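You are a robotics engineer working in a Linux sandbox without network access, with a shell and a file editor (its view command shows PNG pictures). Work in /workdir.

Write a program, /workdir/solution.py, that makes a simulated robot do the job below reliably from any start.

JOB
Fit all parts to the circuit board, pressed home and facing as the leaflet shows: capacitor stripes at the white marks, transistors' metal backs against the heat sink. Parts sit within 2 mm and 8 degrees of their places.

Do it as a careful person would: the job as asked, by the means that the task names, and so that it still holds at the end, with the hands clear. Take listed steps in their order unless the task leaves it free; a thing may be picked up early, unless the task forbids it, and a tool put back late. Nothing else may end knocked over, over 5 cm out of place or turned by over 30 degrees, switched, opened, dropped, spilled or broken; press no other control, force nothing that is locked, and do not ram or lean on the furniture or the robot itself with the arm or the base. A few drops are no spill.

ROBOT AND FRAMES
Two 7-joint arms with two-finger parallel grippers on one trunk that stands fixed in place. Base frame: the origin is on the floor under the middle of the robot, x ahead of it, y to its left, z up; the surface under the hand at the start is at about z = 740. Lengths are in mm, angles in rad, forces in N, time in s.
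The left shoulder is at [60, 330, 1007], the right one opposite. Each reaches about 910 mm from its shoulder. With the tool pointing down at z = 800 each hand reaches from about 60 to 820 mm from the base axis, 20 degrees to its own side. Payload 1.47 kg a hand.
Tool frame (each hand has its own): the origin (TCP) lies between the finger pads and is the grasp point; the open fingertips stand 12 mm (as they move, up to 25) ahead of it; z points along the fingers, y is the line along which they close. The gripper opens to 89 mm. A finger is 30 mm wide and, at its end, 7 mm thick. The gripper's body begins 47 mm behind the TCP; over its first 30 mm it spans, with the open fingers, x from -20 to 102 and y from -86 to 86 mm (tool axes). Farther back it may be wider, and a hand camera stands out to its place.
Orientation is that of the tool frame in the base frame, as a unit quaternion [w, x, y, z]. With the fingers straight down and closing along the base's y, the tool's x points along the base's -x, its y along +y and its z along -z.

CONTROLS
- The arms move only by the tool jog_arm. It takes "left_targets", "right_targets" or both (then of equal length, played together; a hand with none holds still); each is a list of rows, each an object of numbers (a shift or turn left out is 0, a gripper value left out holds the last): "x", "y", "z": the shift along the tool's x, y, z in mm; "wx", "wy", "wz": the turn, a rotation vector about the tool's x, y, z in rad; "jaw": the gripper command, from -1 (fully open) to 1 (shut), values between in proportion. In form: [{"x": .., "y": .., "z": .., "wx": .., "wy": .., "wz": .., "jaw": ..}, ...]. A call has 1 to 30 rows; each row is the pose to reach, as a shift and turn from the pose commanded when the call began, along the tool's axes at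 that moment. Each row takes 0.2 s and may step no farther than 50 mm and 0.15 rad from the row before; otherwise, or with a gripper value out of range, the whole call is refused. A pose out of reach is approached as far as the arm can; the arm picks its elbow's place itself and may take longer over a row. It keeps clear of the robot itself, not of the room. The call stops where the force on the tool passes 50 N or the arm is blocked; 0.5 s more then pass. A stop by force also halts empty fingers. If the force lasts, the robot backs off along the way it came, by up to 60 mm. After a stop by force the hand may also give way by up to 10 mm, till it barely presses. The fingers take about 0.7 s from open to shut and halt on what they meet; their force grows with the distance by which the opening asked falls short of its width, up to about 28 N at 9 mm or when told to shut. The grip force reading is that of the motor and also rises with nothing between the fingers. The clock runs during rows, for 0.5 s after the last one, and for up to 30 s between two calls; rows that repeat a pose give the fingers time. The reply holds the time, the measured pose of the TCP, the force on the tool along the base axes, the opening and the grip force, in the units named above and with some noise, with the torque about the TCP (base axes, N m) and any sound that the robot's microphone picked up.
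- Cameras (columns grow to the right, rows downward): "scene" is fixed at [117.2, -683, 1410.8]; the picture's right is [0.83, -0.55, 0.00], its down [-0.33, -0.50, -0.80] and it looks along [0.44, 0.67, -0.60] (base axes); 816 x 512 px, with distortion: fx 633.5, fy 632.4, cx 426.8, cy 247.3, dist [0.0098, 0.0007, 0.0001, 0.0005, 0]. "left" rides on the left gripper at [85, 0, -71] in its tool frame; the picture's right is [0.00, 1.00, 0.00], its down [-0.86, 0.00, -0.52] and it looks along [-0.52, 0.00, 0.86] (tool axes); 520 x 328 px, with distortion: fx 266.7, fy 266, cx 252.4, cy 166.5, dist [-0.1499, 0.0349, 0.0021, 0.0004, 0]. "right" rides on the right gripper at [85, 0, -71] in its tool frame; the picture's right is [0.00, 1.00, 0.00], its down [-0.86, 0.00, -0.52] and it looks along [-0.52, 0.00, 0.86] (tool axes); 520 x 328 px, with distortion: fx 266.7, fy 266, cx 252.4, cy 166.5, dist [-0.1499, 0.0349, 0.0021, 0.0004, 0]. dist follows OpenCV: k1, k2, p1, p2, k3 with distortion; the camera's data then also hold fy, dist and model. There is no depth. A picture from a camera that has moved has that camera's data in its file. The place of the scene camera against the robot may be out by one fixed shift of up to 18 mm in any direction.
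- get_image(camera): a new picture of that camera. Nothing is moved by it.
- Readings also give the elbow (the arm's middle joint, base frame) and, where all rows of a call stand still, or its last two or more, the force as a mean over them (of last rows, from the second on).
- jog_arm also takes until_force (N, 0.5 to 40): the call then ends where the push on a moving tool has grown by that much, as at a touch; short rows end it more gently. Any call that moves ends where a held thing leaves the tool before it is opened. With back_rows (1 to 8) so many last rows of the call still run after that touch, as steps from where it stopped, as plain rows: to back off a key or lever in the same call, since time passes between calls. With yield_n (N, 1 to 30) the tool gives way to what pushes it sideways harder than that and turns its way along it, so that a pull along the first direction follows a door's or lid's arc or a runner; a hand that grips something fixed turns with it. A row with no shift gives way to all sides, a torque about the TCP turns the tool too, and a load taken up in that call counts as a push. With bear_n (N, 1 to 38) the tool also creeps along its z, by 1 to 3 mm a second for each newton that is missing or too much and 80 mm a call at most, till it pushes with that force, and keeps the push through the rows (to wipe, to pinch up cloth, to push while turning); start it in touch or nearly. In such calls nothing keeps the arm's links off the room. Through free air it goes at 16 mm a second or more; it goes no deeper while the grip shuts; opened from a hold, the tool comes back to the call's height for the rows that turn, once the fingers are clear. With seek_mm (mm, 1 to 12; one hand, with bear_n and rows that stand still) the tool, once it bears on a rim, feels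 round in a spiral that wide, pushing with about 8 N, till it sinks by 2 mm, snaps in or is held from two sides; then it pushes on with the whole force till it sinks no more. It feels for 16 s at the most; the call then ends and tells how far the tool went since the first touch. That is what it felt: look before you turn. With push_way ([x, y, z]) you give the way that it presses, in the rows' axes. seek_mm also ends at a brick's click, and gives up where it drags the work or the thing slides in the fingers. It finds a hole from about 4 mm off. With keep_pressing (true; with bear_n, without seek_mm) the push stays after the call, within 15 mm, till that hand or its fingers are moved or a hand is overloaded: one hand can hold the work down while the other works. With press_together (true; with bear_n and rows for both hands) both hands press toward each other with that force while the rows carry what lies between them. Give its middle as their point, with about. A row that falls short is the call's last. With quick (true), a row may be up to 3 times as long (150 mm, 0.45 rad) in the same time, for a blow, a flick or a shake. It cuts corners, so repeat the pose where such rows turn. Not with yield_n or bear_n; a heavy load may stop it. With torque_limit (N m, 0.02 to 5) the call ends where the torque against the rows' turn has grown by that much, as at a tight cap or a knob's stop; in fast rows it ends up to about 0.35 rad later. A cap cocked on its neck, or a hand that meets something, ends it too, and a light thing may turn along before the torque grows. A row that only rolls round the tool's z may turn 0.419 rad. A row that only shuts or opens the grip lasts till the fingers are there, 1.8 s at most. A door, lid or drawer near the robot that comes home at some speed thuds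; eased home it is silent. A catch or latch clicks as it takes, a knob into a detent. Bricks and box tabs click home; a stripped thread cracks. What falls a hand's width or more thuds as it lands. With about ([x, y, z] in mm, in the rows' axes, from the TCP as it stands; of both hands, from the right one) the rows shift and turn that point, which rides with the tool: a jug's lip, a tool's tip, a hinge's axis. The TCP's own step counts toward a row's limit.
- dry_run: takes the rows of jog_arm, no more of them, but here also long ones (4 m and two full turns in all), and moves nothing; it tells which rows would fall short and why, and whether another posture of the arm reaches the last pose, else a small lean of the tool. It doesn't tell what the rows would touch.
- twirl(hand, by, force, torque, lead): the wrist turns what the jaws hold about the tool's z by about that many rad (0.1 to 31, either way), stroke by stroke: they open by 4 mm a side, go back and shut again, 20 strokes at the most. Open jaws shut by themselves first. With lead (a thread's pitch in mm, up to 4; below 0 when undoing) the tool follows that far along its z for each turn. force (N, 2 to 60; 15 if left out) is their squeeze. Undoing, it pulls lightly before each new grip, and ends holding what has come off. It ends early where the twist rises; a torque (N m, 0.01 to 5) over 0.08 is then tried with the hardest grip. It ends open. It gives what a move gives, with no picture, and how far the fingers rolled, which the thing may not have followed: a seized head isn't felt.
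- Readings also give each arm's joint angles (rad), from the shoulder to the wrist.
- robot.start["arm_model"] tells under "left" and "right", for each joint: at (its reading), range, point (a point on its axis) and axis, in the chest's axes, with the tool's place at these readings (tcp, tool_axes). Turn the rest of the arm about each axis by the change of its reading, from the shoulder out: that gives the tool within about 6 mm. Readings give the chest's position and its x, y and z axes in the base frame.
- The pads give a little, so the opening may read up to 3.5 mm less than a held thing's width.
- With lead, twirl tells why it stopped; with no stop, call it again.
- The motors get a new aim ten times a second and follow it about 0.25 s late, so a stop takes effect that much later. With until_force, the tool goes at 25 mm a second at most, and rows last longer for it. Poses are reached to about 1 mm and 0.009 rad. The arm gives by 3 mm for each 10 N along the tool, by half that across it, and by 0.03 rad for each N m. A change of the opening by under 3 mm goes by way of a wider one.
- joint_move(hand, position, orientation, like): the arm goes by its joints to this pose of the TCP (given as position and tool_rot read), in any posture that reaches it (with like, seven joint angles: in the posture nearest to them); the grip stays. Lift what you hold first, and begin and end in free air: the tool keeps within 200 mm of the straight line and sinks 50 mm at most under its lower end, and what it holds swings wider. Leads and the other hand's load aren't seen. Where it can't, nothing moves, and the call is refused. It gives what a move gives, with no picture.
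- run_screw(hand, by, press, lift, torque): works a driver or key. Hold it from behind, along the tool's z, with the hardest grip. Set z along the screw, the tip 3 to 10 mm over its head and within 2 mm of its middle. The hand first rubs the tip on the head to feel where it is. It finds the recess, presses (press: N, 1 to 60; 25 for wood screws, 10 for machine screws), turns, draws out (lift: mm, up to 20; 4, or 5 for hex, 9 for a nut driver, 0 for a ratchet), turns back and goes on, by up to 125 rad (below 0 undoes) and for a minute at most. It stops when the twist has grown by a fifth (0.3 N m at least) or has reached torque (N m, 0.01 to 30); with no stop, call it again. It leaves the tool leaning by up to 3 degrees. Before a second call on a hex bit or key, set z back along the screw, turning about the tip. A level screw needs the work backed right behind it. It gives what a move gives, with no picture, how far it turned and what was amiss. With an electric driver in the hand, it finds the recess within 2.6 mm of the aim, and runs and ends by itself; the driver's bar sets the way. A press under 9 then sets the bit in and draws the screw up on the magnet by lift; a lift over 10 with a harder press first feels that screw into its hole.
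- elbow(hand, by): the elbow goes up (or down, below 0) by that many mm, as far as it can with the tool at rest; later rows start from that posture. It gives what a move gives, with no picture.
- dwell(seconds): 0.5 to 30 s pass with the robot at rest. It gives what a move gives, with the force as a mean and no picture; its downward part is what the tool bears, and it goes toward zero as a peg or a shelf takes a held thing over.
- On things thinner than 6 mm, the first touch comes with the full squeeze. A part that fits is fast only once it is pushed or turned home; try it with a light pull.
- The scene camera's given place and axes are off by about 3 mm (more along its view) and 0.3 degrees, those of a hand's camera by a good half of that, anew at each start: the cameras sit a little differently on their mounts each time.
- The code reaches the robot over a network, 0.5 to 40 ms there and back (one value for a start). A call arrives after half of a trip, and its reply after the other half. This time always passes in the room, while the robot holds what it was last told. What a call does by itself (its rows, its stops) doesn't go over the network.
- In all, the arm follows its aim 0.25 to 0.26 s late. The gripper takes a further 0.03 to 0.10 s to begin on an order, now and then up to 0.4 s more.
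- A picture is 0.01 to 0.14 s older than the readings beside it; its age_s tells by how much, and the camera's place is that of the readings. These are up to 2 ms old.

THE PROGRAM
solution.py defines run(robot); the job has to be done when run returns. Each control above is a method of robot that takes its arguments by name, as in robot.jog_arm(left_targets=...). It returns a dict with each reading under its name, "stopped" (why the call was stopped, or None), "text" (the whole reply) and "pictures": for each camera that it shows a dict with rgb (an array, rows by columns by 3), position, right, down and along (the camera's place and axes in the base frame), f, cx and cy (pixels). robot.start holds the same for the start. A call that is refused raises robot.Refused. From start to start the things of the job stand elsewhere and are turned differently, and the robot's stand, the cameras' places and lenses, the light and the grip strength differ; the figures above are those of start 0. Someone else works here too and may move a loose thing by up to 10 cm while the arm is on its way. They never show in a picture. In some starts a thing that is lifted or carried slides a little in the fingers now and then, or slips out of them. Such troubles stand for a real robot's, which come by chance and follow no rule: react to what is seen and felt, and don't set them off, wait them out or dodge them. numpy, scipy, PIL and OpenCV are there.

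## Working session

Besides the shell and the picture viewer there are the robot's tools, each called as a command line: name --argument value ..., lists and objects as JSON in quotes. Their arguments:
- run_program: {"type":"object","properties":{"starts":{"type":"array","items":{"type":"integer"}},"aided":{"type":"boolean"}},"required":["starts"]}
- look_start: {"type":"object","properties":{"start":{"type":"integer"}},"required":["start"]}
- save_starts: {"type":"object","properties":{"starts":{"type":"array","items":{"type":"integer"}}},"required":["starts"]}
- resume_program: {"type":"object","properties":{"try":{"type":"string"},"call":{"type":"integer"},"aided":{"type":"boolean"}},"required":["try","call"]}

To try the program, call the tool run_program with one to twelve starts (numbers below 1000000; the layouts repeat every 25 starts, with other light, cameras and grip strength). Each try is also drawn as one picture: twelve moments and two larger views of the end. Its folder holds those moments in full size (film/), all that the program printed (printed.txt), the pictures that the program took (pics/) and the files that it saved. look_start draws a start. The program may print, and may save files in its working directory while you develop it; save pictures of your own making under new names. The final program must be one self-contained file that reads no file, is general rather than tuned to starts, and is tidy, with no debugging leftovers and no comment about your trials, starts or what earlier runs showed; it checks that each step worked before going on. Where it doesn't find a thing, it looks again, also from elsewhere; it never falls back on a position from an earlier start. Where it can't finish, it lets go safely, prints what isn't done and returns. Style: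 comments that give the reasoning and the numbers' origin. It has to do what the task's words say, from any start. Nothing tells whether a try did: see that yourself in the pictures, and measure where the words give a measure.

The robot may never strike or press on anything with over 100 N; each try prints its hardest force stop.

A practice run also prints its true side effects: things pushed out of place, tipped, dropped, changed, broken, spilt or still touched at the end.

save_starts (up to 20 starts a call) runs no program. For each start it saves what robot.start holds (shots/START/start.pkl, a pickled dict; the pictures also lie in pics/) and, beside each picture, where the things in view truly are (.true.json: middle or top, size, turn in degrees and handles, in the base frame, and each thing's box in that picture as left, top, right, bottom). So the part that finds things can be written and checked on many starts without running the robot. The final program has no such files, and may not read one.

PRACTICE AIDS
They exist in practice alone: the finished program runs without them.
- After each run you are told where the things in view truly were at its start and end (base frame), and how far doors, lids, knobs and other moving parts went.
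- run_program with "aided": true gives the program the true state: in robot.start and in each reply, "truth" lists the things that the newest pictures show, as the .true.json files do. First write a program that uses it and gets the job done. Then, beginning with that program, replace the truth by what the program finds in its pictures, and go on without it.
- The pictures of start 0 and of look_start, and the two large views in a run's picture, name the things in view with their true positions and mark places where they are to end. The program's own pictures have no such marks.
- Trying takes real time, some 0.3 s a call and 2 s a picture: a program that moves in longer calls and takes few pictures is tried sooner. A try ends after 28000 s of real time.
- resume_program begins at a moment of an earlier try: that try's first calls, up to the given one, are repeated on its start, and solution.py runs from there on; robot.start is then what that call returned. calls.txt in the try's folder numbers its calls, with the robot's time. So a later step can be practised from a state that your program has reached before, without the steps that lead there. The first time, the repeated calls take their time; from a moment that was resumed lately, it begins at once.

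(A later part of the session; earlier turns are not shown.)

```bash
cd /workdir && cat src/m5*.py src/m6*.py
```

```text
# ---------------------------------------------------------------- hands and arms

OPEN = 89.0  # the widest opening, from the task
CAMERA = np.array([85.0, 0, -71])  # its place and view in the tool frame, from the task
CAMERA_VIEW = unit([-0.5165, 0, 0.8563])
PAD_HALF = 15.5  # half a finger's width
GIVE = 0.3  # by so much the opening reads less than what is held
FINGER_BOXES = 8  # so many of the hand's boxes are fingers and their links


def tip(width):
    """How far the fingertips stand ahead of the TCP: they swing on links 55 mm long."""
    return np.sqrt(55.0 ** 2 - (35.5 - (OPEN - np.minimum(width, OPEN)) / 2) ** 2) - 30


def hand_boxes(width, opened=None):
    """The hand in its tool frame; with opened, all that the fingers sweep between the two."""
    inner, outer, end = width / 2, (opened or width) / 2, tip(width)
    back = tip(opened or width) - 41
    fingers = [box((-x, x), (s * a, s * b), z, FINGER) for x, a, b, z in (
        (PAD_HALF, inner, outer + 6.5, (back, end)),  # pad
        (8.5, inner + 6.5, outer + 14, (back, end - 8)),  # rib
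        (14, inner, outer + 32, (back - 13, end - 41)),  # knuckle
        (14, 0, max(57, outer + 45), (-70, back - 13))) for s in (1, -1)]
    return np.array(fingers + [
        box((-26, 34), (-54, 54), (-80, -42)), box((-38, 40), (-54, 54), (-155, -70)),  # body
        box((-58, -30), (-25, 25), (-122, -80)),  # plug
        box((72, 113), (-16, 16), (-100, -62), FINGER), box((30, 95), (-8, 8), (-145, -88), FINGER),  # camera
        box((-46, 46), (-46, 46), (-300, -150))])  # wrist


def downward_turns(leans, step):
    """Tool rotations that lean from straight down by these degrees to eight sides, each rolled all round."""
    tilts = [rad(a) * compass(t) for a in leans for t in (rad(np.arange(0, 360, 45)) if a else [0])]
    return (turn(tilts)[:, None] @ turn(rad(np.arange(0, 360, step))[:, None] * Z) @ DOWN).reshape(-1, 3, 3)


def limb(a, b, radius):
    """Boxes round the stretches from a to b."""
    T = pose(facing(b - a, Z + 0.01 * X), (a + b) / 2)
    T[:, 3, :2], T[:, 3, 2], T[:, 3, 3] = radius, norm(b - a, axis=1) / 2 + 0.7 * radius, UNKNOWN
    return T


class Arm:
    """One arm: its kinematics, what it holds and its ways of moving."""

    def __init__(self, cell, side):
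        self.cell, self.side = cell, side
        self.sign = 1 if side == "left" else -1
        self.other = None
        self.held = None  # the part in the fingers
        self.grip = None  # its pose in the tool frame
        self.held_width = 0.0  # the opening read when it was taken
        self.parked = False
        self.balance = np.zeros(3)  # its camera's colour cast
        self.model = cell.robot.start["arm_model"][side]
        self.zero, self.range = np.array(self.model["at"]), np.array(self.model["range"])
        self.set_frames(shift((0, 0, TABLE_HEIGHT - TABLE)), np.eye(4))

    def set_frames(self, base, mount):
        """base: the board's pose in this arm's readings; mount: the camera's true pose against its given one."""
        self.base, self.mount = base, mount
        start, m = self.cell.robot.start, self.model
        chest = inv(base) @ pose(np.array(start["chest axes"]).T, start["chest position"])
        self.points = apply(chest, m["point"])
        self.axes = unit(np.array(m["axis"]) @ chest[:3, :3].T)
        K = np.cross(np.eye(3), self.axes[:, None])
        self.rodrigues = np.stack([np.broadcast_to(np.eye(3), K.shape), K, K @ K], 1).reshape(7, 3, 9)
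        self.tool_at_zero = chest @ pose(Rotation.from_matrix(np.array(m["tool_axes"]).T).as_matrix(), m["tcp"])
        self.shoulder = self.points[1]

    def reading(self, name):
        return self.cell.readings[f"{self.side}_{name}"]

    @property
    def tool(self):
        w, *xyz = self.reading("tool_rot")
        return inv(self.base) @ pose(Rotation.from_quat([*xyz, w]).as_matrix(), self.reading("position"))

    @property
    def width(self):
        return self.reading("gripper_width")

    @property
    def joints(self):
        return np.array(self.reading("joint angles"))

    def forward(self, q):
        """Tool poses, and the joints' points and axes, for a stack of joint angles."""
        d = (q - self.zero).T
        turns = (np.stack([np.ones_like(d), np.sin(d), 1 - np.cos(d)], -1) @ self.rodrigues).reshape(7, len(q), 3, 3)
        for j in range(1, 7):
            turns[j] = turns[j - 1] @ turns[j]
        # A joint's own turn leaves its point and its axis where they are.
        axes, links = ((turns.reshape(7, 3 * len(q), 3) @ v[..., None]).reshape(7, len(q), 3) for v in (
            self.axes, np.diff(self.points, axis=0, append=self.tool_at_zero[None, :3, 3])))
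        ends = self.points[0] + np.cumsum(links, 0)
        return pose(turns[6] @ self.tool_at_zero[:3, :3], ends[6]), (ends - links).swapaxes(0, 1), axes.swapaxes(0, 1)

    def solve(self, T, rounds=22):
        """Joint angles for tool poses, elbow up, and how awkward they are (inf: out of reach).

        Damped least squares. The spare freedom keeps the arm in one upright plane, except
        where the upper arm leans back: then it leans straight back, not out toward the wall.
        """
        wrist = apply(T, (0, 0, -250)) - self.shoulder
        q = np.tile([0, 0.2, 0, 1.3, 0, 1.0, 0], (len(T), 1))
        heading = np.arctan2(wrist[:, 1], wrist[:, 0])
        q[:, 0] = heading * self.axes[0, 2]
        cost = np.full(len(T), np.inf)
        live = np.flatnonzero(norm(wrist, axis=1) < 760)
        if not len(live):
            return q, cost
        goal, a = T[live], q[live]
        now, _, axes = self.forward(a)
        roll = now[:, :3, :3].swapaxes(1, 2) @ goal[:, :3, :3]
        a[:, 6] += (np.arctan2(roll[:, 1, 0] - roll[:, 0, 1], roll[:, 0, 0] + roll[:, 1, 1])
                    * (axes[:, 6] * now[:, :3, 2]).sum(1))
        for k in range(rounds):
            now, points, axes = self.forward(a)
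            error = np.c_[(goal - now)[:, :3, 3] / 300,
                          cross(now[:, :3, :3].swapaxes(1, 2), goal[:, :3, :3].swapaxes(1, 2)).sum(1) / 2]
            Jt = np.concatenate([cross(axes, now[:, None, :3, 3] - points) / 300, axes], 2)
            J = Jt.swapaxes(1, 2)
            wish = np.zeros_like(a)
            if k < rounds - 4:
                back = np.clip((0.15 - a[:, 1]) / 0.4, 0, 1) * (heading[live] * self.sign < 0)
                wish[:, 0], wish[:, 2] = -0.6 * back * a[:, 0], -0.6 * (1 - back) * a[:, 2]
            step = wish + (Jt @ np.linalg.solve(J @ Jt + 1e-3 * np.eye(6),
                                                error[..., None] - J @ wish[..., None]))[..., 0]
            a += step * np.minimum(1, 0.6 / (abs(step).max(1, keepdims=True) + 1e-9))
            a[:, :6] = np.clip(a[:, :6], self.range[:6, 0] + 0.1, self.range[:6, 1] - 0.1)
        a[:, 6] = (a[:, 6] + np.pi) % (2 * np.pi) - np.pi
        # The elbow is all but straight at 0.65, the wrist's axes line up at 0, the roll ends at 3.05.
        good = ((norm(error, axis=1) < 0.004) & (angle(inv(now) @ goal) < 0.1)
                & (a[:, 3] > 0.68) & (a[:, 5] > 0.15) & (abs(a[:, 6]) < 2.92))
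        awkward = (3 * np.maximum(0, 0.95 - a[:, 3]) + 4 * np.maximum(0, 0.4 - a[:, 5])
                   + np.maximum(0, abs(a[:, 6]) - 2.5) + 0.5 * np.maximum(0, abs(a[:, 4]) - 1.6)
                   + 2 * np.maximum(0, a[:, 5] - 2.4) + 4 * np.maximum(0, a[:, 3] - 2.7))
        q[live], cost[live] = a, np.where(good, awkward, np.inf)
        return q, cost

    def links(self, q):
        """Boxes round the upper arm, the elbow, the forearm and the wrist's motor."""
        _, p, axes = self.forward(q)
        along = axes[:, 4] * np.sign(((p[:, 4] - p[:, 3]) * axes[:, 4]).sum(1, keepdims=True))
        bend = p[:, 4] - 340 * along
        return np.stack([limb(p[:, 1], p[:, 2], 62), limb(bend, p[:, 4], 50),
                         limb(p[:, 3] - 85 * axes[:, 3], p[:, 3] + 85 * axes[:, 3], 50),
                         limb(p[:, 4] - 35 * axes[:, 5], p[:, 4] + 35 * axes[:, 5], 48)], 1)

    def load(self):
        """The hand and what it holds, in the tool frame."""
        boxes = hand_boxes(self.width)
        return np.concatenate([boxes, placed(self.grip, self.held.kind.boxes)]) if self.held else boxes

    def body(self, q, T=None, load=None):
        """All boxes of the arm in these postures."""
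        T = self.forward(q)[0] if T is None else T
        return np.concatenate([placed(T, self.load() if load is None else load), self.links(q)], 1)

    def body_now(self):
        return self.body(self.joints[None], self.tool[None])[0]

    def resting_room(self):
        """The parked arm's boxes, grown by the 50 mm that the robot wants between its arms."""
        boxes = self.body(self.solve(self.rest_pose()[None])[0], load=hand_boxes(OPEN))[0]
        boxes[:, 3, :3] += 50
        return boxes

    def photograph(self):
        return Picture(self.cell.robot.get_image(camera=self.side)["pictures"][self.side], self)

    def jog(self, rows, **guards):
        self.parked &= all(set(row) == {"jaw"} for row in rows)
        return self.cell.command("jog_arm", **{f"{self.side}_targets": rows}, **guards)

    def set_width(self, width):
        if width < OPEN or self.width < OPEN - 3:
            self.jog([{"jaw": float(np.clip(1 - 2 * width / OPEN, -1, 1))}])

    def slide(self, T, step=25.0, rest=1, **guards):
        """Goes straight to a pose by steps of so many mm a row; returns why it stopped early, or None."""
        D = inv(self.tool) @ T
        whole = np.r_[D[:3, 3], Rotation.from_matrix(D[:3, :3]).as_rotvec()]
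        n = int(np.clip(np.ceil(max(norm(whole[:3]) / step, norm(whole[3:]) / 0.12)), 1, 30 - rest))
        rows = [dict(zip(("x", "y", "z", "wx", "wy", "wz"), map(float, whole * min(1, (k + 1) / n))))
                for k in range(n + rest)]
        return self.jog(rows, **guards)["stopped"]

    def nudge(self, by, **options):
        """Slides by a shift along the board's axes."""
        return self.slide(shift(by) @ self.tool, **options)

    def path_is_free(self, a, b, obstacles, margin):
        """Whether the joints may go evenly from a to b, also by joint_move's own limits."""
        s = np.linspace(0, 1, 6 + int(8 * abs(a - b).max()))[:, None]
        q = a + s * (b - a)
        T = self.forward(q)[0]
        p = T[:, :3, 3]
        if norm(p - p[0] - s * (p[-1] - p[0]), axis=1).max() > 180 or p[:, 2].min() < p[[0, -1], 2].min() - 40:
            return False
        body = self.body(q, T)
        for boxes in obstacles:  # it keeps the margin, or draws away where an end of the path is nearer
            room = gaps(body, boxes)
            ends = np.where(s[:, 0] < 0.5, room[0], room[-1])
            if (room < np.minimum(margin, ends - 2 + 2 * margin * np.minimum(s, 1 - s)[:, 0])).any():
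                return False
        return True

    def way_points(self, T):
        """Where the hand is, T, and poses to go by: at rest, and above, behind and all round these two."""
        ends = np.array([self.tool, T])
        inward = unit((self.shoulder - ends[:, :3, 3]) * (1, 1, 0))
        aside = shift(RANDOM.normal((-20, 30 * self.sign, 50), 50, (7, 1, 3))) @ ends
        return np.concatenate([ends, [self.rest_pose(), self.rest_pose(True)], shift(110 * Z + 60 * inward) @ ends,
                               ends @ shift(-70 * Z), *aside])

    def travel(self, T, margins=(20, 20, 9)):
        """Goes to a pose through free air, by the quickest chain of way points that is clear."""
        stops, obstacles = self.way_points(T), (self.cell.things(), self.cell.unexplored, self.other.body_now())
        q, awkward = self.solve(stops)
        if np.isinf(awkward[1]):
            raise NoWay("a pose is out of reach")
        room = gaps(self.body(q, stops), np.concatenate(obstacles))
        q[0], awkward[0] = self.joints, 0
        awkward[2:][room[2:] < margins[0]] = np.inf
        if self.held:  # beyond the bench's edge, a part that slips would fall to the floor
            awkward += 4 * (stops[:, 0, 3] < -180)
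        # A leg takes a second, and another for each rad. Legs are checked only as they are needed.
        times = 1 + abs(q[:, None] - q).max(2) + (awkward[:, None] + awkward) / 2
        clear, at, refusals = set(), 0, 0
        while at != 1:
            onward, way = dijkstra(times, indices=1, return_predecessors=True)[1], [at]
            while way[-1] not in (1, -9999):
                way.append(onward[way[-1]])
            if way[-1] != 1:
                if len(margins) == 1:
                    raise NoWay("no free way for the arm")
                return self.travel(T, margins[1:])
            for a, b in sorted(set(itertools.pairwise(way)) - clear, key=min):
                if not self.path_is_free(q[a], q[b], obstacles, margins[0]):
                    times[a, b] = times[b, a] = np.inf
                    break
                clear.add((a, b))
            else:
                if self.swing(stops[way[1]], q[way[1]]):
                    at = way[1]
                    continue
                times[at, way[1]] = times[way[1], at] = np.inf
                refusals += 1
                if refusals == 4:
                    raise NoWay("the robot refuses to go there")

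    def swing(self, T, q):
        """Goes by the joints to a pose and posture; False if the robot refuses.

        With a load, joint_move takes no turn of much over 2.5 rad, so long ways are cut up.
        """
        way = np.linspace(self.joints, q, 13)
        poses = self.forward(way)[0]
        turning = max(angle(inv(poses[:-1]) @ poses[1:]).sum(), abs(way[-1] - way[0]).max())
        legs = min(4, int(turning / 2.2) + 1) if self.held else 1
        poses[-1], self.parked = T, False
        for k in range(12 // legs, 13, 12 // legs):
            goal = self.base @ poses[k]
            *xyz, w = Rotation.from_matrix(goal[:3, :3]).as_quat()
            try:
                reply = self.cell.command("joint_move", hand=self.side, position=goal[:3, 3].tolist(),
                                          orientation=[float(c) for c in (w, *xyz)], like=way[k].tolist())
            except self.cell.robot.Refused:
                return False
            if reply["stopped"]:
                raise Setback(f"the arm was stopped on its way: {reply['stopped']}")
        return True

    def roll_to(self, angle7):
        """Turns the last joint alone."""
        q = np.r_[self.joints[:6], angle7]
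        now, then = self.forward(np.array([self.joints, q]))[0]
        if not self.swing(self.tool @ inv(now) @ then, q):
            raise NoWay("the wrist could not be turned")

    def rest_pose(self, ahead=False):
        """High up beside the arm's own shoulder, or ahead of it; the wrist's roll is in mid-range."""
        place = (400, self.sign * 270, 1020) if ahead else (300, self.sign * 380, 1020)
        return inv(self.base) @ pose(turn(np.pi * Z) @ DOWN, place)

    def draw_elbow_in(self):
        """Takes the posture that solve() prefers, with the tool where it is."""
        q, cost = self.solve(self.tool[None])
        q[0, 6] = np.clip(self.joints[6] + (q[0, 6] - self.joints[6] + np.pi) % (2 * np.pi) - np.pi, -2.9, 2.9)
        T = self.forward(q)[0][0]
        if norm(T[:3, 3] - self.tool[:3, 3]) < 20:
            self.swing(T, q[0])

    def park(self):
        if not self.parked:
            self.travel(self.rest_pose())
            self.parked = True

    def viewpoints(self, target, distance, leans=(0, 20, 40)):
        """Reachable, free tool poses whose camera looks at target: poses, view directions, joints, costs."""
        R, obstacles = downward_turns(leans, 30), self.cell.obstacles()
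        views = R @ CAMERA_VIEW
        T = pose(R, target - distance * views - R @ CAMERA)
        keep = (views[:, 2] < -0.6) & (gaps(placed(T, hand_boxes(OPEN)), obstacles) > 22)
        T, views = T[keep], views[keep]
        q, cost = self.solve(T)
        keep = np.isfinite(cost) & (gaps(self.links(q), obstacles) > 25)
        return T[keep], views[keep], q[keep], (cost + np.arccos(np.clip(-T[:, 2, 2], -1, 1)))[keep]

    def photograph_from(self, poses, q):
        """Pictures from these poses, always going on to the nearest one; unreachable ones are left out."""
        todo, pictures = list(range(len(poses))), []
        if todo:
            self.other.park()
            self.set_width(OPEN)
        while todo:
            k = min(todo, key=lambda k: abs(q[k] - self.joints).max())
            todo.remove(k)
            try:
                self.travel(poses[k])
            except Setback:
                continue
            pictures.append(self.photograph())
        return pictures


# ---------------------------------------------------------------- the workplace

class Cell:
    """The robot, and all that is known about the things on the bench."""

    def __init__(self, robot):
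        self.robot, self.readings = robot, robot.start
        self.left, self.right = self.arms = [Arm(self, "left"), Arm(self, "right")]
        self.left.other, self.right.other = self.right, self.left
        self.kinds, self.parts = kinds_in_order(), []
        self.gone = {}  # for a kind, where a part of it was before it fell or was moved
        self.blanks = []  # kinds and places where a part was thought to be, and wasn't
        self.snapped = False  # whether a part was heard to snap home
        self.bench = self.leaflet = np.zeros((0, 4, 4))
        # Where the hands don't go for lack of knowledge: at first, low over the bench and into its far half.
        self.unexplored = np.array([box((200, 1200), (-900, 900), (-90, 60)), box((660, 1200), (-900, 900), (0, 260))])

    def command(self, name, **arguments):
        """Moves the robot, and notices a snap or a part that has left the fingers."""
        reply = self.readings = getattr(self.robot, name)(**arguments)
        self.snapped |= "snap" in reply["text"]
        arm = self.holder()
        if arm and arm.width < 0.5 * arm.held_width - 0.3:
            arm.held.pose = arm.tool @ arm.grip
            self.forget(arm.held)
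            arm.held = None
            raise Setback("it slipped out of the fingers")
        if name == "joint_move" and "left the tool" in (reply["stopped"] or "") and not arm:
            return self.command(name, **arguments)  # late news of a slip that was noticed before
        return reply

    def holder(self):
        return next((arm for arm in self.arms if arm.held), None)

    def forget(self, part):
        self.parts.remove(part)
        self.gone[part.kind] = np.r_[part.middle[:2], support(part.middle) + 10]

    def fixed(self):
        """The bench, the leaflet and the scene camera."""
        camera = apply(inv(self.right.base), self.robot.start["pictures"]["scene"]["position"])
        return np.concatenate([self.bench, self.leaflet, box(*(camera[:, None] + [-40, 40]))[None]])

    def things(self, but=None):
        """The boxes of all that stands on the bench."""
        held = [arm.held for arm in self.arms]
        return np.concatenate([self.fixed()] + [p.boxes() for p in self.parts if p is not but and p not in held])

    def obstacles(self):
        return np.concatenate([self.things(), self.unexplored])

    def loose(self, but):
        return np.concatenate([np.zeros((0, 4, 4))] + [p.boxes() for p in self.parts if not p.fitted and p is not but])

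    def nearer_arm(self, point):
        return min(self.arms, key=lambda arm: norm(point - arm.shoulder))

    def find_board(self):
        """Looks from above till the board shows, and takes its frame for both arms."""
        for arm in self.arms:
            arm.draw_elbow_in()
        for x, y, lean in ((420, 0, -12), (420, -150, 0), (420, 150, 0), (330, 0, -25), (520, 0, -20)):
            arm = self.left if y > 0 else self.right
            # The camera is on the robot's side of the hand, so that it looks down and ahead.
            T = pose(turn(-rad(lean) * Y) @ DOWN, (x, y, 320))
            for picture in arm.photograph_from([T], arm.solve(T[None])[0]):
                for board in rough_board_poses(picture)[:1]:
                    for a in self.arms:
                        a.set_frames(a.base @ board, a.mount)
                    self.bench = np.concatenate([BENCH, ROOM])
                    # The leaflet stands somewhere behind the tray.
                    behind = placed(shift((170, 0, TABLE)) @ pose(LEAFLET_LEAN), box((0, 200), (-630, 630), (0, 310))[None])
                    self.unexplored = np.concatenate([LOOSE_LAYER, behind])
                    return arm
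        raise Setback("the circuit board was not found")

    def calibrate(self, arm):
        """Five views of the board with the wrist turned far apart fix the camera's place on the hand."""
        pictures, taken = [], []
        for count in (5, 3, 3):
            T, views, q, cost = arm.viewpoints(np.zeros(3), 215, (0, 15, 30))
            features = np.c_[T[:, :3, 0], 1.5 * views]
            k = spread_out(features, cost - 3 * views[:, 2] ** 2, count, taken, 2.0)
            taken += list(features[k])
            pictures += arm.photograph_from(T[k], q[k])
            if calibrate(arm, pictures) >= 4:
                return pictures
        raise Setback(f"the {arm.side} camera could not be calibrated on the board")

    def overview(self, arm, scatter=0.0):
        """Pictures of the arm's half of the bench, each from another side than its neighbours."""
        poses, joints, taken = [], [], []
        for x, y in ((-130, 70), (-130, 230), (-120, 400), (20, 420), (-10, 300), (0, 170), (150, 70), (160, 230), (150, 390)):
            place = np.array([x, arm.sign * y, MAT_TOP]) + RANDOM.normal(0, scatter, 3) * (1, 1, 0)
            T, views, q, cost = arm.viewpoints(place, 250, (0, 20))
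            for k in spread_out(views, cost - 3 * views[:, 2] ** 2 + RANDOM.normal(0, scatter / 60, len(T)), 1, taken[-2:], 0.6):
                poses.append(T[k])
                joints.append(q[k])
                taken.append(views[k])
        return arm.photograph_from(poses, joints)

    def survey(self):
        """Finds the board, the leaflet and the parts."""
        first, pictures = self.find_board(), []
        for arm in (first, first.other):
            pictures += self.calibrate(arm)[::3]
            own = self.overview(arm)
            arm.balance = colour_balance(own)
            pictures += own
        T, sureness = find_leaflet(pictures)
        if sureness > 0.5:
            self.leaflet, self.unexplored = placed(T, LEAFLET), LOOSE_LAYER
        self.take_stock(pictures)

    def take_stock(self, pictures):
        """Finds all loose parts anew in pictures of the whole bench."""
        self.parts, self.blanks = [p for p in self.parts if p.fitted], []
        wanted = {kind: len(kind.homes) - sum(p.kind is kind for p in self.parts) for kind in self.kinds}
        self.parts += find_parts(wanted, pictures, self.things())

    def bench_pictures(self):
        return self.overview(self.left, 35) + self.overview(self.right, 35)

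    def close_pictures(self, place, radius, count=3):
        """Pictures of a place from different sides, as close as the open hand can safely come."""
        arm, pictures = self.nearer_arm(place), []
        for arm, distance in itertools.product((arm, arm.other), 165 + 0.65 * radius + np.array([0, 50])):
            T, views, q, cost = arm.viewpoints(place, distance)
            others = self.things()
            others = others[norm(others[:, :3, 3] - place, axis=1) > 0.6 * radius]
            # Views that something stands in the way of cost more.
            cost += [3 * np.mean(cast(eye, unit(place + 8 * AROUND[100::20] - eye), others)[0] < distance - radius)
                     for eye in apply(T, CAMERA)]
            k = spread_out(views, cost + RANDOM.normal(0, 0.3, len(T)), count - len(pictures))
            pictures += arm.photograph_from(T[k], q[k])
            if len(pictures) == count:
                break
        return pictures

    def look_at(self, part, least):
        """Measures a loose part and its neighbours from close by; False, and forgotten, if it isn't there."""
        pictures = []
        for _ in range(2):  # a second look where the first leaves doubt
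            pictures += self.close_pictures(part.middle, part.kind.radius)
            for p in self.parts:
                if p is not part and not p.fitted and norm(p.middle - part.middle) < p.kind.radius + part.kind.radius + 30:
                    fit = locate(p.kind, p.middle, pictures, self.things(but=p), seeds=[p.pose])
                    p.pose = fit.pose if fit and fit.quality > 0.9 else p.pose
            fit = locate(part.kind, part.middle, pictures, self.things(but=part), seeds=[part.pose])
            if not fit or fit.quality < 0.5 or fit.quality > 1.1 and fit.lead > SURE / 3:
                break
        if fit and fit.quality > least:
            part.pose, part.lead = fit.pose, fit.lead
            return True
        self.give_up(part)
        return False

    def give_up(self, part):
        self.blanks.append((part.kind, part.middle))
        self.forget(part)

    def search(self, kind, pictures, least):
        """A part that these pictures hint at and a close look bears out, or None."""
        for part in find_parts({kind: 3}, pictures, self.things(), 0.6, [at for k, at in self.blanks if k is kind]):
            self.parts.append(part)
            there = self.look_at(part, least)
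            self.gone.pop(kind, None)
            if there:
                return part
        return None

    def known_part(self, kind, least):
        """A loose part of this kind, of those seen so far. One that is gone can't be far, and may be in the way."""
        while True:
            if kind in self.gone:
                part = (self.search(kind, self.close_pictures(self.gone.pop(kind), 140, 4), least)
                        or self.search(kind, self.bench_pictures(), least))
                if part:
                    return part
            parts = [p for p in self.parts if p.kind is kind and not p.fitted]
            if not parts:
                return None
            # What lies on the board goes first, then what lies clear of the others.
            part = min(parts, key=lambda p: p.setbacks - 9 * (support(p.middle) > FOAM_TOP)
                       - gaps(p.boxes()[None], self.loose(p), 15)[0] / 20)
            if self.look_at(part, least):
                return part

    def next_part(self, kind):
        """A loose part of this kind, just measured; None if none is found on the whole bench."""
        part = self.known_part(kind, 0.9)
        for least in (0.9, 0.8, 0.65):  # the later, the poorer a likeness is worth a try
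            if not part:
                pictures = self.bench_pictures()
                self.take_stock(pictures)  # it may have been taken for something else
                part = self.known_part(kind, least) or self.search(kind, pictures, least)
        return part
```

```bash
cd /workdir && cat src/m7*.py
```

```text
# ---------------------------------------------------------------- choosing grasps
# A grasp is the tool's pose in the part's frame, the width held and a cost. Costs are in
# one loose unit: 1 is about what a lean of 35 degrees or a 4 mm shallow grip adds in risk.

GRASP = np.dtype([("pose", float, (4, 4)), ("width", float), ("cost", float)])
PASS_COST = 2.5  # of handing a part from one hand to the other
ABOVE = 52.0  # so high over its home, a part's pins clear the heat sink, the tallest part
PICK_SPARE, RELEASE_SPARE = 2.5, 1.3  # the least that each finger stands off a part when the hand is open


def grasp_list(rows):
    return np.array(rows, GRASP).view(np.recarray)


def joined(*lists):
    return np.concatenate(lists).view(np.recarray)


def with_costs(grasps, cost):
    grasps = grasps.copy()
    grasps.cost = cost
    return grasps


def sample(grasps, count):
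    """Some of the grasps that are possible: the cheapest, and others of every sort."""
    grasps = grasps[np.isfinite(grasps.cost)]
    order = np.argsort(grasps.cost)
    return grasps[np.r_[order[:count // 4], RANDOM.permutation(order[count // 4:])][:count]]


def hands(T, widths, spare):
    """The boxes of hands at these tool poses, with all that they sweep when opened by spare a side."""
    boxes = np.empty((len(T), len(hand_boxes(OPEN)), 4, 4))
    for width in set(widths):
        boxes[widths == width] = placed(T[widths == width], hand_boxes(width, width + 2 * spare))
    return boxes


def without_clashes(kind, grasps):
    """Nothing but the pads may touch the part; its boxes are up to 1.5 mm too large where it is round."""
    return grasps[gaps(hands(grasps.pose, grasps.width + 3.2, 0)[:, :4], kind.boxes, 1) > 0]


@functools.cache
def square_grasps(kind):
    """Grasps on opposite faces: every 15 degrees round each closing axis, at several depths and side shifts."""
    rows = []
    for axis, width, bulk, extra in kind.holds:
        points = (np.indices((9, 9, 9)).reshape(3, -1).T / 4 - 1) * bulk[3, :3] @ bulk[:3, :3].T
        points = points[abs(points @ axis) < 0.01]
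        for z in turn(rad(np.arange(0, 360, 15))[:, None] * axis) @ (X if abs(axis[2]) > 0.5 else Z):
            R = facing(z, np.cross(axis, z))
            across, _, along = (points @ R).T
            half, deep = across.max(), 2 * along.max()
            sides = [0, 17, -17, 36, -36] if half > 40 else [0] + [
                s * (half + PAD_HALF - covered) for covered in (7, 10, 14, 19) if covered < 2 * half - 3 for s in (1, -1)]
            for side, depth in itertools.product(sides, {*np.minimum([5.5, 7, 9, 12, 16, 21], deep + 4), deep - 1.6, deep - 2.3}):
                end = depth - deep / 2
                inside = np.minimum(np.minimum(end - along, along - end + 30), PAD_HALF - abs(across - side))
                if inside.max() > np.clip(deep - 2.5, 1, 3.5) and depth < 30:
                    touched = points[inside > 0]
                    length = np.sqrt(12 * touched.var(0).sum()) + 0.1
                    lever = norm(bulk[:3, 3] + touched.mean(0) - kind.middle)
                    cost = extra + 4 / inside.max() + 6 / length + lever / 40
                    T = pose(R, bulk[:3, 3] + R @ (side, 0, end - tip(width)))
                    rows += [(T, width, cost), (T @ pose(turn(np.pi * Z)), width, cost)]
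    return without_clashes(kind, grasp_list(rows))


def rough_grasps(part):
    """Grasps from above on whatever sticks out, for a part whose faces can't be got at. It will turn in them."""
    kind, rows = part.kind, []
    points = np.r_[kind.edges[:, :3], kind.points[kind.few]]
    # The headings count from the part's most level axis, so that some of them are square to it.
    level = part.pose[:3, np.argmin(abs(part.pose[2, :3]) - 0.3 * Y * (kind.radius > 50))]
    turns = turn(np.arctan2(level[1], level[0]) * Z) @ downward_turns((0, 12, 22, 33, 45), 90 if kind.radius > 50 else 15)
    sides = (0, 17, -17, 36, -36) if kind.radius > 50 else (0, 9, -9, 16, -16)
    for R in part.pose[:3, :3].T @ turns[abs(turns[:, 2, 1]) < 0.4]:
        p = (points - kind.middle) @ R
        for side, depth in itertools.product(sides, (2.7, 3.6, 5, 7, 10, 14, 20)):
            end = p[:, 2].min() + depth
            inside = np.minimum(end - p[:, 2], PAD_HALF - abs(p[:, 0] - side))
            near, firm = p[inside > -1, 1], p[inside > min(2.5, depth / 2)]
            # The widest points must lie well inside the pads, and so nearly opposite that friction holds.
            if len(firm) and max(5, np.ptp(near) - 1) < np.ptp(firm[:, 1]) < 70:
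                a, b = (firm[s * firm[:, 1] > (s * firm[:, 1]).max() - 0.7].mean(0) for s in (1, -1))
                width, skew = np.ceil(np.ptp(near)), norm((a - b)[::2]) / (a - b)[1]
                T = pose(R, kind.middle + R @ (side, (near.max() + near.min()) / 2, end - tip(width)))
                rows += [(T, width, 3 + 8 * skew + 10 / depth + norm(a + b) / 40)] * int(skew < 0.6)
    return grasp_list(rows)


def lean(T):
    return np.arccos(np.clip(-T[..., 2, 2], -1, 1))


def hovering(arm, T):
    """The pose that a hand comes to a grasp from: above all loose parts, and easier to reach."""
    return shift(15 * Z + 15 * unit((arm.shoulder - T[..., :3, 3]) * (1, 1, 0))) @ T @ shift(-55 * Z)


def reach_costs(arm, P, grasps, picking, obstacles):
    """What it costs to pick up or to fit a part at P with these grasps; inf where it can't be done.

    obstacles: sets of boxes, each with the least gap that the open hand must leave to it.
    """
    T = P @ grasps.pose
    most_lean, spare, before = (62, PICK_SPARE, hovering(arm, T)) if picking else (48, RELEASE_SPARE, shift(ABOVE * Z) @ T)
    cost = np.where(lean(T) < rad(most_lean), grasps.cost + (lean(T) / rad(35)) ** 2, np.inf)
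    for boxes, least in obstacles:
        k = np.flatnonzero(np.isfinite(cost))
        if len(k) and len(boxes):
            near = boxes[gaps(boxes[:, None], box(*(P[:3, 3, None] + [-330, 330]))[None], 1) < 1]
            gap = gaps(hands(T[k], grasps.width[k], spare), near, 4)
            cost[k] += np.where(gap > least, 0.06 * (4 - gap) ** 2 + 3 * (gap < 1), np.inf)
    # Solving for the joints is slow, so only the 150 best and 350 others are tried.
    k = np.argsort(cost)[:np.isfinite(cost).sum()]
    k = np.r_[k[:150], RANDOM.permutation(k[150:])[:350]]
    total, awkward = np.full(len(cost), np.inf), np.zeros(len(cost))
    for poses in (T, before):
        q, more = arm.solve(poses[k])
        awkward[k] += more / 2
        k = k[np.isfinite(more) & (gaps(arm.links(q), obstacles[0][0], 15) >= 15)]
    total[k] = cost[k] + awkward[k]
    return total


def passing_costs(givers, takers):
    """For each pair of grasps, the taker's cost plus that of passing; inf where the jaws would meet."""
    def jaws(grasps):
        boxes = grasps.pose @ shift((tip(grasps.width)[:, None] - 20) * Z)
        boxes[:, 3, :3] = np.array([PAD_HALF, 6.5, 20]) + grasps.width[:, None] / 2 * Y
        return boxes[:, None]

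    i, j = np.indices((len(givers), len(takers))).reshape(2, -1)
    # The hands' bodies need their fingers to point at least 70 degrees apart.
    apart = np.arccos(np.clip((givers.pose[i, :3, 2] * takers.pose[j, :3, 2]).sum(1), -1, 1))
    gap = np.full(len(i), -1.0)
    k = np.flatnonzero(apart > rad(70))
    gap[k] = gaps(jaws(givers)[i[k]], jaws(takers)[j[k]], 5)
    cost = PASS_COST + takers.cost[j] + 0.1 * (5 - gap) ** 2 + 0.3 * abs(apart - rad(105))
    return np.where(gap > 1.8, cost, np.inf).reshape(len(givers), len(takers))


class Plan:
    """The ways to bring a part of one kind to one home, as things stand on the board."""

    def __init__(self, cell, kind, home):
        self.cell, self.kind, self.home = cell, kind, home
        self.hard = np.concatenate([cell.fixed()] + [p.boxes() for p in cell.parts if p.fitted])
        self.grasps, self.known_takers = square_grasps(kind), {}
        self.fitters = {arm: sample(with_costs(self.grasps, self.fitting_costs(arm, self.grasps).min(0)), 160)
                        for arm in cell.arms}

    def fitting_costs(self, arm, grasps, least=1.2):
        """Of pressing the part home with these grasps, for each way that it may face."""
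        off_centre = norm(apply(grasps.pose, 18 * Z)[:, :2], axis=1) / 40
        return np.array([reach_costs(arm, self.home @ way, grasps, False, [(self.hard, least)]) + off_centre
                         for way in self.kind.ways])

    def takers(self, arm):
        """Grasps with which this arm may take the part over: to fit it, or to hand it back."""
        if arm not in self.known_takers:
            grasps = sample(self.grasps, 400)
            back = passing_costs(grasps, self.fitters[arm.other]).min(1, initial=np.inf)
            self.known_takers[arm] = joined(self.fitters[arm], sample(with_costs(grasps, grasps.cost + back), 140))
        return self.known_takers[arm]

    def picks(self, arm, part, grasps):
        """Those of the grasps that pick the part up, the best first, with the cost of the whole way home."""
        # The fingers may brush other loose parts aside.
        hard = np.concatenate([self.hard, arm.other.resting_room()])
        costs = reach_costs(arm, part.pose, grasps, True, [(hard, 1.2), (self.cell.loose(part), -4)])
        grasps = sample(with_costs(grasps, costs), 400)
        onward = self.fitting_costs(arm, with_costs(grasps, 0)).min(0)
        if len(grasps) and (grasps.cost + onward).min() > 4:
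            onward = np.minimum(onward, passing_costs(grasps, self.takers(arm.other)).min(1, initial=np.inf))
        # A part that can't be brought home from where it lies can still be laid down elsewhere.
        grasps.cost += np.minimum(onward, 15)
        return grasps[np.argsort(grasps.cost)]

    def best_pick(self, part):
        """The arm and the grasp to pick the part up with. Grasps like those that failed on it cost more."""
        best = None
        for rough in (False, True):
            if rough and best and best[1].cost < 14:
                break
            grasps = rough_grasps(part) if rough else self.grasps
            for failed in part.failed_grasps:
                grasps = with_costs(grasps, grasps.cost + 3 * (abs(grasps.pose[:, :3, 1] @ failed[:3, 1]) > 0.9)
                                    * (1 + (grasps.pose[:, :3, 2] @ failed[:3, 2] > 0.9)) / 2)
            for arm in self.cell.arms:
                for grasp in self.picks(arm, part, grasps)[:1]:
                    if not best or grasp.cost < best[1].cost:
                        best = arm, grasp
        if not best:
            raise Setback("no hand can get at it")
        return best

    def handover(self, giver, held):
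        """The best taker's grasp for a part held so, and the part's pose for the handover; or None."""
        takers = self.takers(giver.other)
        takers = with_costs(takers, passing_costs(held, takers)[0])
        takers = takers[np.isfinite(takers.cost)]
        takers = takers[gaps(hands(takers.pose, takers.width, 4), hands(held.pose, held.width, 4)[0], 2) > 1.5]
        for taker in takers[np.argsort(takers.cost)][:12]:
            P = meeting_pose(giver, held[0], taker, self.kind)
            if P is not None:
                return taker, P
        return None


def stations(holder, count):
    """A choice of places for the hands to meet, and their costs.

    As a part may slip, the best are low over the nearer foam pad, far from the board and the bench's edge.
    """
    places = np.array(list(itertools.product((-130, -70, -10, 40), (-250, -195, -100, 0, 100, 195, 250),
                                             (70, 95, 130, 180))), float)
    x, y, z = places.T
    floor = support(places)
    cost = (z / 100 + np.maximum(0, -x) / 130 + 1.3 * (floor > FOAM_TOP) + 0.2 * (floor < FOAM_TOP)
            + abs(y - holder.tool[1, 3]) / 700)
    k = RANDOM.choice(len(places), count, p=np.exp(-cost) / np.exp(-cost).sum())
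    return places[k], cost[k]


def meeting_pose(giver, given, taken, kind):
    """A pose of the part in which both arms reach their grasps, each coming from its own side; or None."""
    a, b = given.pose[:3, 2], taken.pose[:3, 2]
    # Turned so, the fingers form a V that opens upward; it may also lean and swivel.
    V = facing(-giver.sign * Y, -Z) @ facing(a - b, a + b + (0.003, 0.002, 0.001)).T
    leans = np.arange(0, 360, 30) if norm(a + b) < 0.8 else np.arange(-60, 61, 20)
    R = np.array([turn(rad(swivel) * Z) @ turn(rad(tip_over) * X) @ turn(rad(roll) * Y) @ V
                  for swivel in (-30, 0, 30) for tip_over in (-20, 0, 20) for roll in leans])
    places, cost = stations(giver, 300)
    R = RANDOM.choice(R, len(places))
    P = pose(R, places - R @ kind.middle)
    obstacles, bodies = giver.cell.obstacles(), []
    for arm, grasp, back in ((giver.other, taken, 60), (giver, given, 60), (giver.other, taken, 0), (giver, given, 0)):
        T = P @ grasp.pose @ shift(-back * Z)
        q, awkward = arm.solve(T)
        body = arm.body(q, T, hand_boxes(grasp.width, grasp.width + 12))
        keep = np.isfinite(awkward) & (gaps(body, obstacles, 25) > 24)
        P, cost, bodies = P[keep], (cost + awkward / 2 + lean(T) ** 2 / 8)[keep], [b[keep] for b in bodies + [body]]
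    # The last five boxes are the wrist and the links.
    cost[np.minimum(gaps(bodies[2][:, -5:], bodies[3]), gaps(bodies[3][:, -5:], bodies[2])) < 20] = np.inf
    return P[cost.argmin()] if np.isfinite(cost).any() else None
```

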